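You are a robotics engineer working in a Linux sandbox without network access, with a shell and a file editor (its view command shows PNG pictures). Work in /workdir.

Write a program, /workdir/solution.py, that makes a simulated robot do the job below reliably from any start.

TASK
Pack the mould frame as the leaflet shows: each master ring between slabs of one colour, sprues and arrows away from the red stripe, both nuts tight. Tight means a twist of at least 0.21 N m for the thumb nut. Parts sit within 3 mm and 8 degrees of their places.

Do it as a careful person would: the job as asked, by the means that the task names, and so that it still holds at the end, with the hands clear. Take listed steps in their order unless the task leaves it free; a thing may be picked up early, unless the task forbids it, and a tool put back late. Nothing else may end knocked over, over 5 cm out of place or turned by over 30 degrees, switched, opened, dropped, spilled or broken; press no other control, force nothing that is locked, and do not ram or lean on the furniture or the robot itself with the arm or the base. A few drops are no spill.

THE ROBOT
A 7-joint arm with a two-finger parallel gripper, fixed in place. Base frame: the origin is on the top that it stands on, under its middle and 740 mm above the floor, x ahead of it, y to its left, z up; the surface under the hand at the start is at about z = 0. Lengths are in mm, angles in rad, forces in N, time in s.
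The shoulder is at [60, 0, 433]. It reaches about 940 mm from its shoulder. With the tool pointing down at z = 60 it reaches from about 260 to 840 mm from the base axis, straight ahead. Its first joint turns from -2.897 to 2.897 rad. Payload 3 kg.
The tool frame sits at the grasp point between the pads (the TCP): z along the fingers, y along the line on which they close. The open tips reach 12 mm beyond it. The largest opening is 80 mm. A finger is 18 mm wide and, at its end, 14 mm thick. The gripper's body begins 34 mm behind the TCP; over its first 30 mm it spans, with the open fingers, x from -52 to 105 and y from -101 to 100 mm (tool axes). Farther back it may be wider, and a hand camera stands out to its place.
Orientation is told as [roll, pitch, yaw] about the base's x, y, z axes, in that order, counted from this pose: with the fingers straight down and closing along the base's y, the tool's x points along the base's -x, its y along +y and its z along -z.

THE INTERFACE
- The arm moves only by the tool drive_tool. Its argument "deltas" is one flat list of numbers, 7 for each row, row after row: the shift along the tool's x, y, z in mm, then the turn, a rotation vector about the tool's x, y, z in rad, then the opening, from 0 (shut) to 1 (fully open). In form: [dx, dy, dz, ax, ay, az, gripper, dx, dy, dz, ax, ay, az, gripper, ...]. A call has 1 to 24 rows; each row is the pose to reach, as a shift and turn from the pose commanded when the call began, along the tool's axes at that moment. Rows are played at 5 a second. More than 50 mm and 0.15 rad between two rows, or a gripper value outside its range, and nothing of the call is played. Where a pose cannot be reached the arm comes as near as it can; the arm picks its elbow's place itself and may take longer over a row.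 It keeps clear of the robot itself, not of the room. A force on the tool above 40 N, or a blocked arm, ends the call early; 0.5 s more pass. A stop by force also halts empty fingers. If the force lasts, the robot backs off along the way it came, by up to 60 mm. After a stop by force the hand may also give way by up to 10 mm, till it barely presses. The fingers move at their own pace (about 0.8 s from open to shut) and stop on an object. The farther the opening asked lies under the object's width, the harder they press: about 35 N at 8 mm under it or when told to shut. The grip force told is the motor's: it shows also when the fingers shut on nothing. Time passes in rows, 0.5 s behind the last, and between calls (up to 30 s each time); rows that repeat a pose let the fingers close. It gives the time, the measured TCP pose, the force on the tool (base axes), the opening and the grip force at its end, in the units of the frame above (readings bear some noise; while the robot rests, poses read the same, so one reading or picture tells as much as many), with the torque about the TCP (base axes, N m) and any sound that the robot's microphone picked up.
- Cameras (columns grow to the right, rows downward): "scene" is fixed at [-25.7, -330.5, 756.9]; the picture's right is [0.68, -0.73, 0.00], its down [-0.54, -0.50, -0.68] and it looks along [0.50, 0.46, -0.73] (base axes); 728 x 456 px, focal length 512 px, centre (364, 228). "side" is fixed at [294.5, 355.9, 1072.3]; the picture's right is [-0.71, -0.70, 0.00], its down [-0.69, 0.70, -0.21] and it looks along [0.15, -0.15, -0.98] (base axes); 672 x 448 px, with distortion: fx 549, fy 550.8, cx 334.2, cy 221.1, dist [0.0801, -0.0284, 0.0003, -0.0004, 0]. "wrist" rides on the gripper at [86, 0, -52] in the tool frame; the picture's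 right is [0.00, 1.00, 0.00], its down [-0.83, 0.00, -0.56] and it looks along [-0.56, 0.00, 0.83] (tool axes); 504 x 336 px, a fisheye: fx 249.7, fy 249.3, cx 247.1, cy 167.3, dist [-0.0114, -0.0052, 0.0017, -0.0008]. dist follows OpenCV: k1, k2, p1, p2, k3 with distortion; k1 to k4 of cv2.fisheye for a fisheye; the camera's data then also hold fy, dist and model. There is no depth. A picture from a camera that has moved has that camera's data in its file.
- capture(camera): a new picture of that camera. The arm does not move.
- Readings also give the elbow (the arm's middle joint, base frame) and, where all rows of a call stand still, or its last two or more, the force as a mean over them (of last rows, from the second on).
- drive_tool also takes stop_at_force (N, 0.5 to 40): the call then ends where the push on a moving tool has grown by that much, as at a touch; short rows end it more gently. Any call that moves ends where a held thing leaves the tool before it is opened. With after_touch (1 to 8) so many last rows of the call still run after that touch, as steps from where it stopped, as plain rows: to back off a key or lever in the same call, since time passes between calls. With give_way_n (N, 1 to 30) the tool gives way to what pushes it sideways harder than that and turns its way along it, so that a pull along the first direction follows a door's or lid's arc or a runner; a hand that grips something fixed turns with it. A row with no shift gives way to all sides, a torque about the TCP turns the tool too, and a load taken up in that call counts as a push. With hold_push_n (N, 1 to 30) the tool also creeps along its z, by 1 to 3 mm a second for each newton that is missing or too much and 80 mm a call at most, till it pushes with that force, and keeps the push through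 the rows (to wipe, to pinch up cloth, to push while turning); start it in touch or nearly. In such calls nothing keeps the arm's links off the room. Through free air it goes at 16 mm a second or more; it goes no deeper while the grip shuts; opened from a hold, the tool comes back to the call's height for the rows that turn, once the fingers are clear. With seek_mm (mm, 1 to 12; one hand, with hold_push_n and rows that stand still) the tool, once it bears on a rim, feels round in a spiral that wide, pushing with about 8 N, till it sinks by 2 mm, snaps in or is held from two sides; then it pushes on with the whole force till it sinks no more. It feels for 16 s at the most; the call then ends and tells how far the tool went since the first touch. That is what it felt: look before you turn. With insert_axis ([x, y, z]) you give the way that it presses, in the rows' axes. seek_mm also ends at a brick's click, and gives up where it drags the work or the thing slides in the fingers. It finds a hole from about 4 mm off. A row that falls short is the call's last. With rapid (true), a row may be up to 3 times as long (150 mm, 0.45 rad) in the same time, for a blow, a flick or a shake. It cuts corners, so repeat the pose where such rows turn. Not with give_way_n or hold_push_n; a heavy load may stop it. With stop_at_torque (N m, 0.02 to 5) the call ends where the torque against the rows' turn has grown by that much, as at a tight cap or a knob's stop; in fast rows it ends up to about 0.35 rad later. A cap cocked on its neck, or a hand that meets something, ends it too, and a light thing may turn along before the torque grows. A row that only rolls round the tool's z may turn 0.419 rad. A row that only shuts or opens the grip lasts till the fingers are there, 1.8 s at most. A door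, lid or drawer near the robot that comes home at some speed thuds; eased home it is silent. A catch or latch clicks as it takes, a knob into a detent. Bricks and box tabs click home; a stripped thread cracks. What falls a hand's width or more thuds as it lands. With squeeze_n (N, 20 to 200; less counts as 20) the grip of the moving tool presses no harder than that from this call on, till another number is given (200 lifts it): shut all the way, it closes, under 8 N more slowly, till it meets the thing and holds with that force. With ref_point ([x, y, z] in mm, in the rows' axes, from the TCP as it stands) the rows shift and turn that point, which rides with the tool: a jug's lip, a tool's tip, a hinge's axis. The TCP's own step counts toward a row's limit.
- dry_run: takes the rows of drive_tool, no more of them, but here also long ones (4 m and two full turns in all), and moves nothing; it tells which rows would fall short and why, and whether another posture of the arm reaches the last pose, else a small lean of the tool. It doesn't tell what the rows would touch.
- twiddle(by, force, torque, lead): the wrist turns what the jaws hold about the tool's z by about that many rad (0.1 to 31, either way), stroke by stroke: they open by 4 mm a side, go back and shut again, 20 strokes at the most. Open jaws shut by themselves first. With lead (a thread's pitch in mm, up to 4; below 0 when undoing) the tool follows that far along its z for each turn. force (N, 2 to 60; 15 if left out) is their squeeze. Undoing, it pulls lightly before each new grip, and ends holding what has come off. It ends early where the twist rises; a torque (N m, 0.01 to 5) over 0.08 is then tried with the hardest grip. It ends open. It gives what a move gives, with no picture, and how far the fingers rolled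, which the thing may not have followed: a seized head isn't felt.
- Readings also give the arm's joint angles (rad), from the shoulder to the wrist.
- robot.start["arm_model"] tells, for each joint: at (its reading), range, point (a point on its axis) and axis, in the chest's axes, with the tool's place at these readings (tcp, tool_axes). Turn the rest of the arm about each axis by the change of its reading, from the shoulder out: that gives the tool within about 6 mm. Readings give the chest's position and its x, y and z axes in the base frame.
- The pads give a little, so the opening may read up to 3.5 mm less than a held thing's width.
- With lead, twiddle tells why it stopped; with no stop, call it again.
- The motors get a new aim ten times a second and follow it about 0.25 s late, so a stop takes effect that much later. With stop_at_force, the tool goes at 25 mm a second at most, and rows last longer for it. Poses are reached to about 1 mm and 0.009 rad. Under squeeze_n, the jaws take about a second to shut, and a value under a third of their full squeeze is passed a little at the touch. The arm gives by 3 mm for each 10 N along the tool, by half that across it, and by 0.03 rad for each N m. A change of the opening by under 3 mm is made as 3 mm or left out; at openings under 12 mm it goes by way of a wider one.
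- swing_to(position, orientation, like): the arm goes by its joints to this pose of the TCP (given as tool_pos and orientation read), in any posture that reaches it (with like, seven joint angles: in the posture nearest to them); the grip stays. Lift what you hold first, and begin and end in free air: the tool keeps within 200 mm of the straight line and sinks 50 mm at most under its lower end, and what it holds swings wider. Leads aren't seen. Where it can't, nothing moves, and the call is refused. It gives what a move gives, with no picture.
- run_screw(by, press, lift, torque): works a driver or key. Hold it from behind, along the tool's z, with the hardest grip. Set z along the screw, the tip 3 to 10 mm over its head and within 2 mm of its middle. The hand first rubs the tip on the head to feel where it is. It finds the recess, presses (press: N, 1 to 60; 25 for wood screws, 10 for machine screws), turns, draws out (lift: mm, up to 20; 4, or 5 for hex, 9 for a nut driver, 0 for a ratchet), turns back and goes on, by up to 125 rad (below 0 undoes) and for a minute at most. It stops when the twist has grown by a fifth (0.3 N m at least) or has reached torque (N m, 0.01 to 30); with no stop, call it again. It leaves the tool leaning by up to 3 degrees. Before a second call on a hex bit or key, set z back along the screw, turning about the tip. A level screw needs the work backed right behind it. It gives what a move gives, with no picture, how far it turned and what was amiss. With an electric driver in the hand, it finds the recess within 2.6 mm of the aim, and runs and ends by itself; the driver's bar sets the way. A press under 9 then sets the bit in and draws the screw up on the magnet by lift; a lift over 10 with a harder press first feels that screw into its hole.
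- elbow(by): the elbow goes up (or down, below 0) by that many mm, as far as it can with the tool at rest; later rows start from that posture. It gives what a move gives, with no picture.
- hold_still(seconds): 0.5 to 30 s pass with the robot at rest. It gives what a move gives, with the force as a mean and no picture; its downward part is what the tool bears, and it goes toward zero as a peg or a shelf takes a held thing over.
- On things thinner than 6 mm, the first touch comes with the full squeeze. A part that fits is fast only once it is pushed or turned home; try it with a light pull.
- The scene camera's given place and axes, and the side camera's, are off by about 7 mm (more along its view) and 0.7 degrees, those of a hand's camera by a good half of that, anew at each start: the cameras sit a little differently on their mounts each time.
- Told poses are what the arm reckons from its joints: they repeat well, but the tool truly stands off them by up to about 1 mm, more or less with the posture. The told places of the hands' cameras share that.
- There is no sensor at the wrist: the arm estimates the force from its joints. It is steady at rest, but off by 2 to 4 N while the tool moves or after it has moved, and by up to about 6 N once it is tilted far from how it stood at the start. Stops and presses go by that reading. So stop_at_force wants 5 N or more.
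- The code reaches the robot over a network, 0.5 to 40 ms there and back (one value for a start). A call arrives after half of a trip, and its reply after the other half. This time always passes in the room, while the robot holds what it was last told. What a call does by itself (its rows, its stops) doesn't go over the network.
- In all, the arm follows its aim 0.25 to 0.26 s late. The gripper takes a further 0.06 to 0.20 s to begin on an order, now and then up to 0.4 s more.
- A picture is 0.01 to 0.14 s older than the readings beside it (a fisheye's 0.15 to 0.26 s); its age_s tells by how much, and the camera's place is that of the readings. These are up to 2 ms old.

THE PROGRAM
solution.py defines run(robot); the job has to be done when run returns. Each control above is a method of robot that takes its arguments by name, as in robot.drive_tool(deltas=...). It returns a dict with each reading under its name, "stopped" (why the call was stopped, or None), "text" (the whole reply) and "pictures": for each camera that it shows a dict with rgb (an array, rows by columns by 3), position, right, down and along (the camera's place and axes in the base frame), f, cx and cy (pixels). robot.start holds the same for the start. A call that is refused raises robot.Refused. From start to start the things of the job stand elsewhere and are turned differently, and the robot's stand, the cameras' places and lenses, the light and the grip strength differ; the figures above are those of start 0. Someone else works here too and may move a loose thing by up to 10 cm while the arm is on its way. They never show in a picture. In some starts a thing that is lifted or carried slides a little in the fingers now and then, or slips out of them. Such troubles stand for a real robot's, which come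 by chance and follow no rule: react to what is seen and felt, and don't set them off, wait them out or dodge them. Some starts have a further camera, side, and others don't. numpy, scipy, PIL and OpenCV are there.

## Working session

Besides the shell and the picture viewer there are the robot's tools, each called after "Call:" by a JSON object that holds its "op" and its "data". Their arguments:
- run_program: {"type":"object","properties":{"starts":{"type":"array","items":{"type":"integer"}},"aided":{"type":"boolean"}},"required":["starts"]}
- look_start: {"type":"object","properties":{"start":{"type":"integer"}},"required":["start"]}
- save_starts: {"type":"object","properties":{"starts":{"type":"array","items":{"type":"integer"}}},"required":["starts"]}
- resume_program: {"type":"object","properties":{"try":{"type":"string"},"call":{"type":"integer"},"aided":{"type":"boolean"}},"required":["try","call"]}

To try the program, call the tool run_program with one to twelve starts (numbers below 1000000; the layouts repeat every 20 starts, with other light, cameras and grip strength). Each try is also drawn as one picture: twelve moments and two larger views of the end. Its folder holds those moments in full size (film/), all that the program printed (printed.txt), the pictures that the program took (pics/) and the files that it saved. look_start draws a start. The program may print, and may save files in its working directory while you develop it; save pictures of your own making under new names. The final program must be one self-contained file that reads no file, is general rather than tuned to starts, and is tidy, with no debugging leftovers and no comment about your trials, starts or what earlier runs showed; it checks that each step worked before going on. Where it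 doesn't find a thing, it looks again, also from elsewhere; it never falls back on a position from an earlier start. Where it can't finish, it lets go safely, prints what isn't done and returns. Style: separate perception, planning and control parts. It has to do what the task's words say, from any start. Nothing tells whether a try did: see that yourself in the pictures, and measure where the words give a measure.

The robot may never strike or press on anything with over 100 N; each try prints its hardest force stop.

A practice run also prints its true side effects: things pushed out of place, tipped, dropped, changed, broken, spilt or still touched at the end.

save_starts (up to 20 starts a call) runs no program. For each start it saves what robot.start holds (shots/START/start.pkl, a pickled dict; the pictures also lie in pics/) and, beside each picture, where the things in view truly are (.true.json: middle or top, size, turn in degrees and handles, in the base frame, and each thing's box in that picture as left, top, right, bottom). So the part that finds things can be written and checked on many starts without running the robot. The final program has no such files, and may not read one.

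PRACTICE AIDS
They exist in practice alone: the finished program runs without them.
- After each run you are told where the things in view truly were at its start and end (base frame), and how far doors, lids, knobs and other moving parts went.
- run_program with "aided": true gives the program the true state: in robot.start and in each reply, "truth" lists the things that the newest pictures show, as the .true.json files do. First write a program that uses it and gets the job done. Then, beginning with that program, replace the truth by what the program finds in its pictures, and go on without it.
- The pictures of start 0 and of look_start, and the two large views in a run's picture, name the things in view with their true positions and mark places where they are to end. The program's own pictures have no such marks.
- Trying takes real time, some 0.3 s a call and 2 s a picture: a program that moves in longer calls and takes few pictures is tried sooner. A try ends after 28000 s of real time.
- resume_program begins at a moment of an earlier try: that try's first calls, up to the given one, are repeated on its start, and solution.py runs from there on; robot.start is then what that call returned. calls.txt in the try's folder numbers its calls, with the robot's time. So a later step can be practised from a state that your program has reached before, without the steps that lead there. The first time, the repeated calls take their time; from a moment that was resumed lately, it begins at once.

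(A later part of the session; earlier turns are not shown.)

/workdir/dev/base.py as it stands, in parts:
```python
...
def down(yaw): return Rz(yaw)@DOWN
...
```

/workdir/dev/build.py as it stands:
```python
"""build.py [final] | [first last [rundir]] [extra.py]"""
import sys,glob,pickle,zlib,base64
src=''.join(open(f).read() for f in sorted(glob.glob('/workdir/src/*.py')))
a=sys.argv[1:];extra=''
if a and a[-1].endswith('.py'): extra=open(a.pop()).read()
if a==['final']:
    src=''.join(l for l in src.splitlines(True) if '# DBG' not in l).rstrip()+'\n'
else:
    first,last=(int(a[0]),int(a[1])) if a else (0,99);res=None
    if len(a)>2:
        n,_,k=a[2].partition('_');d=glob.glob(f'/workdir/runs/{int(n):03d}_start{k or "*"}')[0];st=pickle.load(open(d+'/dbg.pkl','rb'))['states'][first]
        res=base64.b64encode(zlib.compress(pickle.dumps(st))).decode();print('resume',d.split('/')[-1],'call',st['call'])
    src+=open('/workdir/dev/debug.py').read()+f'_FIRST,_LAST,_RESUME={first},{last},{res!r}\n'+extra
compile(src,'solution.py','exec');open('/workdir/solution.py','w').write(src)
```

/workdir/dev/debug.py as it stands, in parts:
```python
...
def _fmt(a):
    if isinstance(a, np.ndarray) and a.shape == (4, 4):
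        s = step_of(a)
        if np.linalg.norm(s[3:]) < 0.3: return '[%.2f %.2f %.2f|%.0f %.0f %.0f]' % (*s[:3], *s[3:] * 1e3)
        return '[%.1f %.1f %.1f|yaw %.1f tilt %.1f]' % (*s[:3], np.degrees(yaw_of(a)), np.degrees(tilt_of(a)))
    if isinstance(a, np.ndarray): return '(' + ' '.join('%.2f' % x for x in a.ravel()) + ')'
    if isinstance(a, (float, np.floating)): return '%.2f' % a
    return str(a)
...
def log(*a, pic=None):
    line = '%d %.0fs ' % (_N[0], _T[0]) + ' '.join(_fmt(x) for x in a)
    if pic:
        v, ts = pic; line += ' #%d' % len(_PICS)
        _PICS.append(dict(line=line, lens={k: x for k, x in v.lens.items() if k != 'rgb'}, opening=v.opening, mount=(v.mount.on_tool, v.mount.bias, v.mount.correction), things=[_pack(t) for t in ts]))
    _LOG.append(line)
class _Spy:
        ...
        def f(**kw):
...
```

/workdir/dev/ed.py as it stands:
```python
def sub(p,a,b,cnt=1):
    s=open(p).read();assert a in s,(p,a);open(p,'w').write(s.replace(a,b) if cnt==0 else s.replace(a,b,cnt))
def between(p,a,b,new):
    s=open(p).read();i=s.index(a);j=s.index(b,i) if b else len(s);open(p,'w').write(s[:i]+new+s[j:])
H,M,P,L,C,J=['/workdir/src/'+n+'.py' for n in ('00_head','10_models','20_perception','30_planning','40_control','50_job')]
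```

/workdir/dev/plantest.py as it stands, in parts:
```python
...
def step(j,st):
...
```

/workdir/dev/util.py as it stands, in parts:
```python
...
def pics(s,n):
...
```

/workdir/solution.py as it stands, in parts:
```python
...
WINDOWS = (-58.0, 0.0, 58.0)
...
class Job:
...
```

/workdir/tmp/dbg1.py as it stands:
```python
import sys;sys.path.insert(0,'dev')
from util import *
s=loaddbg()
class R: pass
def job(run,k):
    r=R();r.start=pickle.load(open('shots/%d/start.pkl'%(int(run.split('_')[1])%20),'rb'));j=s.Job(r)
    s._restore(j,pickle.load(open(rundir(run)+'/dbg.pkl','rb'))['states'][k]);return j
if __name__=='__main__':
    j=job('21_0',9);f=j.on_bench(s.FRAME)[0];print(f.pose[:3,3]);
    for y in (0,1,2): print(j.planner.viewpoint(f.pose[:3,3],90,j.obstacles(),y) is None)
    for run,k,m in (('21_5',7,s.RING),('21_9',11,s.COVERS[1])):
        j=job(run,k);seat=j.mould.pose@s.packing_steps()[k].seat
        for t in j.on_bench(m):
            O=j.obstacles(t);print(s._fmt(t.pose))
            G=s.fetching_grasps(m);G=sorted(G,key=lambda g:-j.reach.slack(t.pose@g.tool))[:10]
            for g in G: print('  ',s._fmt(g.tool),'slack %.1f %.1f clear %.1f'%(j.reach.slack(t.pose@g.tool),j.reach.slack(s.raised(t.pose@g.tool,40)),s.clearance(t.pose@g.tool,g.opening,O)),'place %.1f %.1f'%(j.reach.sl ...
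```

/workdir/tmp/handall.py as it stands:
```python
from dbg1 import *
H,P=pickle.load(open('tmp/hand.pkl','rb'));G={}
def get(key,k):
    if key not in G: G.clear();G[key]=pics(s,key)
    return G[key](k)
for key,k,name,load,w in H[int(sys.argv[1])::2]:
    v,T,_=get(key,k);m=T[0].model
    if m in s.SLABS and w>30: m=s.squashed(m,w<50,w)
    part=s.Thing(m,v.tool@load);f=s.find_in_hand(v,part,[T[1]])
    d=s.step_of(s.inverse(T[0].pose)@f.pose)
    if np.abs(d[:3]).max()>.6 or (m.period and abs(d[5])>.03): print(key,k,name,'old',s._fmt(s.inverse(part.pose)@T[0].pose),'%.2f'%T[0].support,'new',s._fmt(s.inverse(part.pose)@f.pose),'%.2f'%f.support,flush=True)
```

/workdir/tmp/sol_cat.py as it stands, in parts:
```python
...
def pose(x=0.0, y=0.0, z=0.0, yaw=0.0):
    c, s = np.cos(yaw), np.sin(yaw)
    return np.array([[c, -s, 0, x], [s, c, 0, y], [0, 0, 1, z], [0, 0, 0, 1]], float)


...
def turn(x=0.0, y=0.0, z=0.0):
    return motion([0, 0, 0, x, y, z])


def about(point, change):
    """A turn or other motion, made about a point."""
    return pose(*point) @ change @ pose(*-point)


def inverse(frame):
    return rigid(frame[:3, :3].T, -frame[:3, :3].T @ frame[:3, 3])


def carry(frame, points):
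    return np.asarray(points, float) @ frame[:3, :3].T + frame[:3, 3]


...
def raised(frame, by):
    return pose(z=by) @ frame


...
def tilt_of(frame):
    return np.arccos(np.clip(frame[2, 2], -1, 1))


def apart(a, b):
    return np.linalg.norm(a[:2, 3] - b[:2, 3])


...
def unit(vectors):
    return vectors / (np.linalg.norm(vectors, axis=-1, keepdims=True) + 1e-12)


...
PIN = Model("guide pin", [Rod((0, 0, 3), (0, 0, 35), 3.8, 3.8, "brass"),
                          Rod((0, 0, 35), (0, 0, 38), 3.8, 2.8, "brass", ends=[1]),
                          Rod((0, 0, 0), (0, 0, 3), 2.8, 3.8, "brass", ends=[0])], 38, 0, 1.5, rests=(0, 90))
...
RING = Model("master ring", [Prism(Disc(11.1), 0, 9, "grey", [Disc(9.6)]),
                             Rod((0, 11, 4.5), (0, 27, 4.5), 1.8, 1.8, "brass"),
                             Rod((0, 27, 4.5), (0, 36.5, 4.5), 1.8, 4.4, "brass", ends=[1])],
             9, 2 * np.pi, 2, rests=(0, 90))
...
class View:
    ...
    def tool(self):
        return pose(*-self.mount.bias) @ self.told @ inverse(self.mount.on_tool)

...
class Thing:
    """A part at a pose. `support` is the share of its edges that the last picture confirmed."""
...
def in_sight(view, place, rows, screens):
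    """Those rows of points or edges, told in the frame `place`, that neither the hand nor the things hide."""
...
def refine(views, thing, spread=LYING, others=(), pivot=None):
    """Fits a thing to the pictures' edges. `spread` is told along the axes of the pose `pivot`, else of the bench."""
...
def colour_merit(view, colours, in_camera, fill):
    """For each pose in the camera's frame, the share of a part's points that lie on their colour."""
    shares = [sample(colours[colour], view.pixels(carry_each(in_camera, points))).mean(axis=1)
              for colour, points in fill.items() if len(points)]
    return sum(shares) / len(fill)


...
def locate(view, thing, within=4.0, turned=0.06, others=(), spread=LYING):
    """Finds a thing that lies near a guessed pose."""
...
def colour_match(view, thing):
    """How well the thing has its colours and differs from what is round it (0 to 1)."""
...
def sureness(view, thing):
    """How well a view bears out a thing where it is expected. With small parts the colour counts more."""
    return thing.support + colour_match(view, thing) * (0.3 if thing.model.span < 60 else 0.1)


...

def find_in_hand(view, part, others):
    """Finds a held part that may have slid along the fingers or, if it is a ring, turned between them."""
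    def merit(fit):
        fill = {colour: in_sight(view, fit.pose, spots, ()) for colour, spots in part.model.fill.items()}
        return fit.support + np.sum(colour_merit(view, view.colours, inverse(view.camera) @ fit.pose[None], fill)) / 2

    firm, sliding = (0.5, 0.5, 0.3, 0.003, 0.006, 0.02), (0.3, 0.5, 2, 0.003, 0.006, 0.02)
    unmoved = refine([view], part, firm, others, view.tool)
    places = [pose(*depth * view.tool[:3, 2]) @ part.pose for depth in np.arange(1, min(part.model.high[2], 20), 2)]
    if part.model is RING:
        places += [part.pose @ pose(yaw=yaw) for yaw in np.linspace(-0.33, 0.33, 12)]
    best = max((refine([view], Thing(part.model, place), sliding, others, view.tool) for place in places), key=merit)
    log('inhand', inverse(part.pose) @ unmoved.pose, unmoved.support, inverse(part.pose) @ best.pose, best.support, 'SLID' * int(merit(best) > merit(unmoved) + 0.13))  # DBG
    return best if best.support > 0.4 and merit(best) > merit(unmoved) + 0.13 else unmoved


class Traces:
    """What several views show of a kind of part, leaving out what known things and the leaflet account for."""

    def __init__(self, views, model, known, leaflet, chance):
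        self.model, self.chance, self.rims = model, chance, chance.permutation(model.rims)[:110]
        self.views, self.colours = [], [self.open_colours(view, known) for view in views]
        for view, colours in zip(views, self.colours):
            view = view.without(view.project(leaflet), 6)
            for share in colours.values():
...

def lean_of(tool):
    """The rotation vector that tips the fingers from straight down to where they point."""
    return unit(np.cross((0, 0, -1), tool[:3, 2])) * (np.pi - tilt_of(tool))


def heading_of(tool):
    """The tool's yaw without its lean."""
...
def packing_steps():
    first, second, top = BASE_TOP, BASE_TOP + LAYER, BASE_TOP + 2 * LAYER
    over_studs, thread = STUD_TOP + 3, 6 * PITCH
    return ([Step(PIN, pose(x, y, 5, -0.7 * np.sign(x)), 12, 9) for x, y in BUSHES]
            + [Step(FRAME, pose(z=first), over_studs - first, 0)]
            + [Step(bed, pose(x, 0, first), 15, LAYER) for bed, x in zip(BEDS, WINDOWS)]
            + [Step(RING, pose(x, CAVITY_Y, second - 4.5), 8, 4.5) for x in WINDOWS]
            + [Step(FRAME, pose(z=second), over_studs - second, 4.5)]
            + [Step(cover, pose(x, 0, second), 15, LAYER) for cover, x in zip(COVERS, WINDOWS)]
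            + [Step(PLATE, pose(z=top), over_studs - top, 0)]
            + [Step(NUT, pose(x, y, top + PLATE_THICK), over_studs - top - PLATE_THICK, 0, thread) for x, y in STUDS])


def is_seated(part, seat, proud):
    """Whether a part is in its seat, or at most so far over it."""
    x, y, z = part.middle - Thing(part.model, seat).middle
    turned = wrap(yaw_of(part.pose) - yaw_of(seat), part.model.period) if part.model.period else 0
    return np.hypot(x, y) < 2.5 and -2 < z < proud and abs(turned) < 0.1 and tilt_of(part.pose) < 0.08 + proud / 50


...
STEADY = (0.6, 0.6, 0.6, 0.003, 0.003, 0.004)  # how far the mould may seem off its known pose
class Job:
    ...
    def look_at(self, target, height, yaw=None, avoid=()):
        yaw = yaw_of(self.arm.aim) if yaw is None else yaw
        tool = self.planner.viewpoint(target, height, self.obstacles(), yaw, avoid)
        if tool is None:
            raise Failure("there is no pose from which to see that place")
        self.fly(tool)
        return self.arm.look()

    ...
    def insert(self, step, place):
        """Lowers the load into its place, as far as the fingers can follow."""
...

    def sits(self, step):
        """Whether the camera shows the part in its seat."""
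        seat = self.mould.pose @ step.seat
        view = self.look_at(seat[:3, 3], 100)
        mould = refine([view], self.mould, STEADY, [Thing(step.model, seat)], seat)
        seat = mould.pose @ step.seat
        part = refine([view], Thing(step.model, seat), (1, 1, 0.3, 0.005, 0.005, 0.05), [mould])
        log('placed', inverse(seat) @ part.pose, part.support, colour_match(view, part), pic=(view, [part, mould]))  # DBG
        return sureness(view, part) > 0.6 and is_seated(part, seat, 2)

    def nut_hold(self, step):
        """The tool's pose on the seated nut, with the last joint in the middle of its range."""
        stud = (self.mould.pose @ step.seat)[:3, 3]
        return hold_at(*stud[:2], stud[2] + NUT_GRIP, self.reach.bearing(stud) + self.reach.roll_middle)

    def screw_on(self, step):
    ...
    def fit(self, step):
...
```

View /workdir/tmp/a.png

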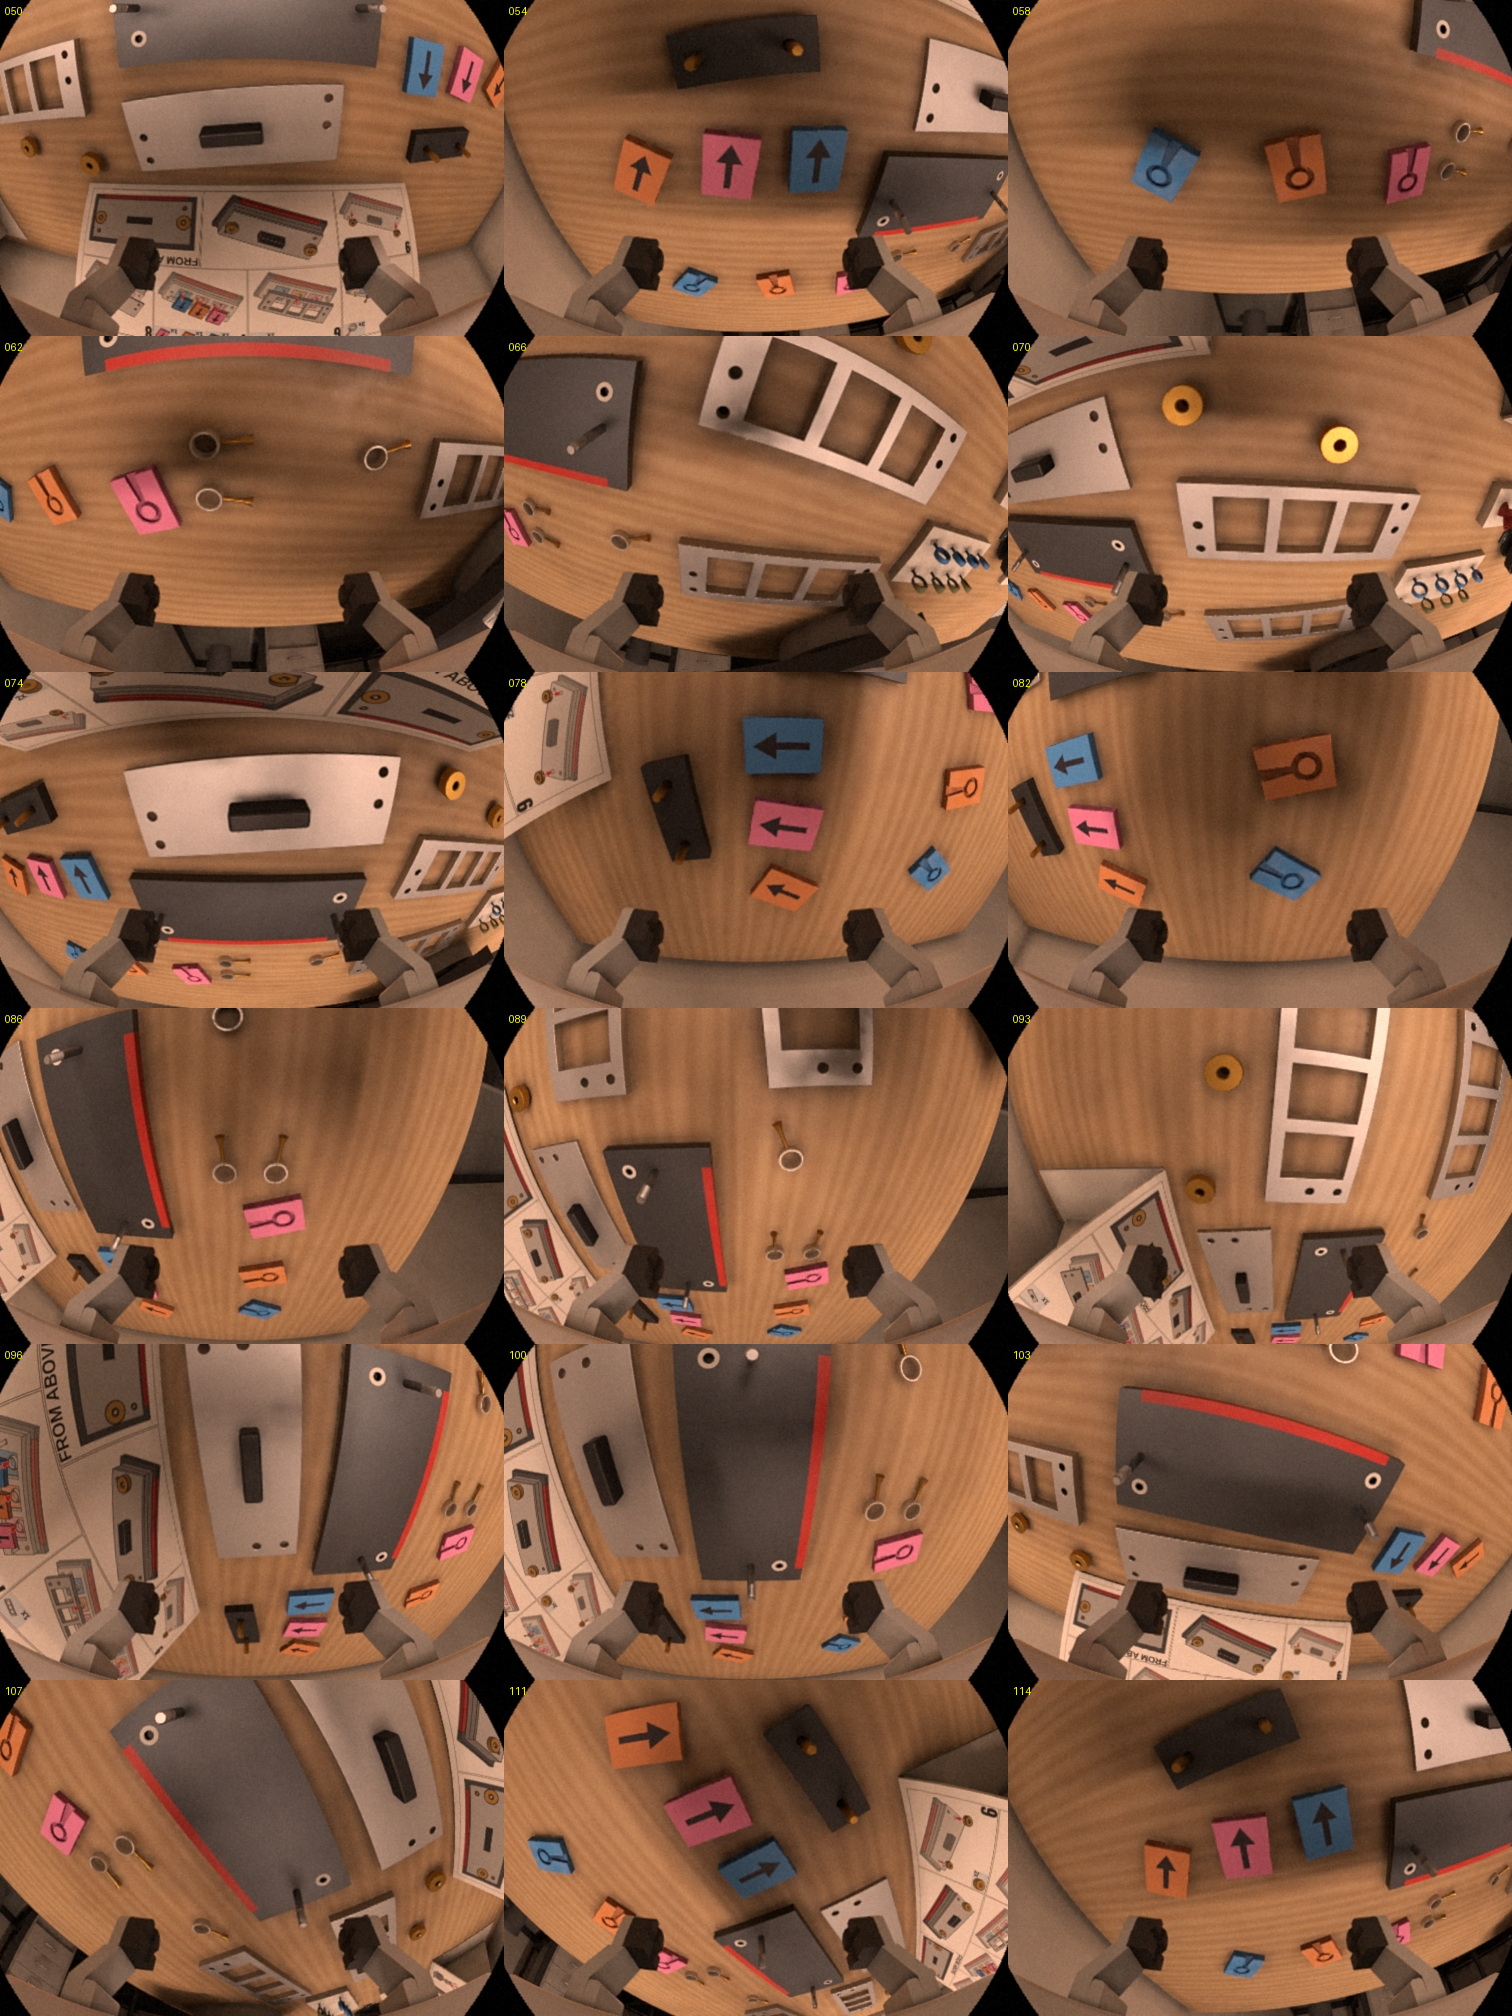

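```bash
cd /workdir && cat > tmp/e1.py <<'E'
import sys;sys.path.insert(0,'dev')
from ed import *
between(P,'def find_in_hand','class Traces','''def find_in_hand(view, part, others):
    """Finds a held part that may have slid down. A ring may also have turned, and a pin swung towards the fingers."""
    def merit(fit):
        fill = {colour: in_sight(view, fit.pose, spots, ()) for colour, spots in part.model.fill.items()}
        return fit.support + np.sum(colour_merit(view, view.colours, inverse(view.camera) @ fit.pose[None], fill)) / 2

    places = [raised(part.pose, -depth) for depth in np.arange(1, min(part.model.high[2], 20), 2)]
    if part.model is RING:
        places += [part.pose @ pose(yaw=yaw) for yaw in np.linspace(-0.33, 0.33, 12)]
    if part.model is PIN:
        leans = np.linspace(0, lean_of(view.tool), 1 + int((np.pi - tilt_of(view.tool)) / 0.04))
        places = [about(view.tool[:3, 3], turn(*lean)) @ place for lean in leans for place in places]
    firm, sliding = (0.5, 0.5, 0.3, 0.003, 0.006, 0.02), (0.3, 0.5, 2, 0.003, 0.006, 0.02)
    unmoved = refine([view], part, firm, others, view.tool)
    best = max((refine([view], Thing(part.model, place), sliding, others, view.tool) for place in places), key=merit)
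    log('inhand', inverse(part.pose) @ unmoved.pose, unmoved.support, inverse(part.pose) @ best.pose, best.support, 'SLID' * int(merit(best) > merit(unmoved) + 0.13))  # DBG
    return best if best.support > 0.4 and merit(best) > merit(unmoved) + 0.13 else unmoved


''')
LEAN='''def lean_of(tool):
    """The rotation vector that tips the fingers from straight down to where they point."""
    return unit(np.cross((0, 0, -1), tool[:3, 2])) * (np.pi - tilt_of(tool))


'''
sub(L,LEAN,'')
sub(H,'def apart(',LEAN+'def apart(')
E
python3 tmp/e1.py; sed -i 's/for key,k,name,load,w in H\[int(sys.argv\[1\])::2\]:/for key,k,name,load,w in [h for h in H if "pin" in h[2] or "ring" in h[2]][int(sys.argv[1])::2]:/' tmp/handall.py
(python3 tmp/handall.py 0 > tmp/h0.txt 2>&1 &  python3 tmp/handall.py 1 > tmp/h1.txt 2>&1; wait); sort tmp/h0.txt tmp/h1.txt
cat > tmp/x.py <<'E'
from dbg1 import *
import time
H,P=pickle.load(open('tmp/hand.pkl','rb'))
key,k,name,load,w=[h for h in H if h[:2]==('059_388',14)][0]
for k in (14,14,15,15):
    v,T,_=pics(s,key)(k);t=time.time();f=s.find_in_hand(v,s.Thing(s.PIN,v.tool@load),[T[1]]);load=s.inverse(v.tool)@f.pose
    print(k,s.carry(load,(0,0,0)),s.carry(load,(0,0,38)),f.support,time.time()-t)
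E
python3 tmp/x.py
```

```text
059_2004 44 master ring old [0.11 -0.01 -0.03|-1 -0 -27] 0.65 new [0.03 -0.14 -0.05|-9 0 117] 0.81
059_3083 68 master ring old [-0.08 0.05 -0.14|-6 0 28] 0.43 new [0.02 -0.09 -0.32|-12 -0 -111] 0.61
059_388 14 guide pin old [-0.36 -0.24 -2.52|-0 1 -0] 0.47 new [7.61 -3.48 -11.44|-90 -156 -6] 0.93
14 [ 5.12  0.3  44.51] [0.21 0.23 6.82] 0.92561877 1.5657694339752197
14 [ 4.88  0.33 44.62] [0.05 0.25 6.92] 0.944241 1.7511639595031738
15 [-8.91 -0.57 47.46] [-2.05 -0.35 10.09] 0.8638437 1.7282044887542725
15 [-8.9  -0.62 47.47] [-2.03 -0.31 10.1 ] 0.8639762 1.7351529598236084
```

```bash
cd /workdir && cat > tmp/e1.py <<'E'
import sys;sys.path.insert(0,'dev')
from ed import *
between(J,'    def sits(','    def nut_hold','''    def sits(self, step):
        """Whether the camera shows the part in its seat. From one side a lying pin can look like a standing one."""
        seat, sides = self.mould.pose @ step.seat, []
        for _ in range(2 if step.model is PIN else 1):
            view = self.look_at(seat[:3, 3], 100, avoid=sides)
            sides.append(view.tool)
            mould = refine([view], self.mould, STEADY, [Thing(step.model, seat)], seat)
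            wanted = Thing(step.model, mould.pose @ step.seat)
            part = locate(view, wanted, 0, 0.35 * (step.model is RING), [mould], (1, 1, 0.3, 0.005, 0.005, 0.05))
            log('placed', inverse(wanted.pose) @ part.pose, part.support, colour_match(view, part), pic=(view, [part, mould]))  # DBG
            if sureness(view, part) < 0.6 or not is_seated(part, wanted.pose, 2):
                return False
        return True

''')
sub(L,'-0.7 * np.sign(x)), 12, 9)','-0.7 * np.sign(x)), 16, 9)')
E
python3 tmp/e1.py; cat > tmp/x.py <<'E'
from dbg1 import *
import collections
H,P=pickle.load(open('tmp/hand.pkl','rb'));G={}
def get(key,k):
    if key not in G: G.clear();G[key]=pics(s,key)
    return G[key](k)
S=collections.defaultdict(list)
for key,k,name in P:
    v,T,l=get(key,k);m=T[1];M=T[0].model
    seat=min((m.pose@st.seat for st in s.packing_steps() if st.model is M),key=lambda p:np.linalg.norm((p-T[0].pose)[:3,3]))
    f=s.locate(v,s.Thing(M,seat),0,.35*(M is s.RING),[m],(1, 1, 0.3, 0.005, 0.005, 0.05))
    su=s.sureness(v,f);S[name.split()[-1]].append(su)
    if su<.72 or not s.is_seated(f,seat,2): print(key,k,name,s._fmt(s.inverse(seat)@f.pose),'%.2f %.2f'%(f.support,su),s.is_seated(f,seat,2))
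for k,v in S.items(): print(k,len(v),np.percentile(v,[3,10,50]))
E
python3 tmp/x.py
```

```text
023_14 116 thumb nut [0.00 0.00 0.00|0 0 0] 0.00 -0.00 True
023_14 118 thumb nut [1.22 0.83 0.06|0 0 0] 0.14 0.14 True
023_15 78 orange cover [0.04 -0.25 0.44|2 -2 7] 0.54 0.63 True
023_16 68 orange cover [0.20 -0.06 0.23|4 -1 -7] 0.62 0.70 True
023_18 57 master ring [0.30 -0.10 -0.11|-1 0 21] 0.52 0.71 True
026_3 10 guide pin [-1.14 1.33 0.10|-1 -1 0] 0.14 0.14 True
026_8 10 guide pin [-0.43 0.17 0.01|0 -0 -0] 0.27 0.27 True
028_0 80 pink bed [0.61 0.97 0.03|-1 1 2] 0.35 0.38 True
028_0 108 blue bed [0.33 -0.59 0.51|5 1 4] 0.25 0.25 True
028_0 124 master ring [0.30 0.34 -0.02|-1 -0 -75] 0.35 0.33 True
028_0 140 master ring [0.37 -0.04 -0.04|-1 0 -70] 0.33 0.30 True
028_7 40 orange bed [0.61 -0.64 0.63|2 7 2] 0.36 0.34 True
028_7 83 master ring [0.22 0.02 -0.03|-0 -0 105] 0.37 0.34 False
028_7 163 press plate [0.12 1.30 -0.30|-2 4 1] 0.59 0.59 True
031_22 132 orange cover [0.18 -0.82 0.40|4 0 3] 0.62 0.70 True
031_36 54 pink bed [-0.66 -0.01 -0.01|-1 1 -4] 0.41 0.50 True
038_50 47 orange cover [-0.21 -0.71 0.57|6 -1 0] 0.55 0.64 True
050_115 9 thumb nut [-0.38 -0.30 0.03|0 -0 0] 0.16 0.37 True
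059_2004 45 master ring [0.60 -0.13 0.22|2 -0 160] 0.74 0.98 False
059_3083 69 master ring [0.19 -0.55 0.17|2 -1 -193] 0.60 0.83 False
059_3097 118 orange cover [0.40 -0.28 0.64|6 -2 3] 0.56 0.65 True
pin 109 [0.98 1.04 1.13]
frame 84 [0.92 0.93 0.99]
bed 133 [0.74 0.81 0.89]
ring 130 [0.77 0.99 1.08]
cover 117 [0.7  0.78 0.93]
plate 39 [0.79 0.82 0.85]
nut 77 [0.47 0.8  0.99]
```

```bash
cd /workdir && cat > tmp/ringhook.py <<'E'
def _before(job):
    rng = np.random.default_rng(int(abs(job.arm.mount.correction[0, 3]) * 1e6) % 100000)
    which, yaw = WINDOWS[rng.integers(3)], rng.choice([-1, 1]) * rng.uniform(0.09, 0.3)
    old, done = Job.insert, []
    def insert(job, step, place):
        if step.model is RING and step.seat[0, 3] == which and not done:
            done.append(1); log('HOOK', yaw); place = place @ pose(yaw=yaw)
        return old(job, step, place)
    Job.insert = insert
E
python3 dev/build.py tmp/ringhook.py; tail -12 solution.py
```

```text
def _extra(job): pass
def _before(job): pass
_FIRST,_LAST,_RESUME=0,99,None
def _before(job):
    rng = np.random.default_rng(int(abs(job.arm.mount.correction[0, 3]) * 1e6) % 100000)
    which, yaw = WINDOWS[rng.integers(3)], rng.choice([-1, 1]) * rng.uniform(0.09, 0.3)
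    old, done = Job.insert, []
    def insert(job, step, place):
        if step.model is RING and step.seat[0, 3] == which and not done:
            done.append(1); log('HOOK', yaw); place = place @ pose(yaw=yaw)
        return old(job, step, place)
    Job.insert = insert
```

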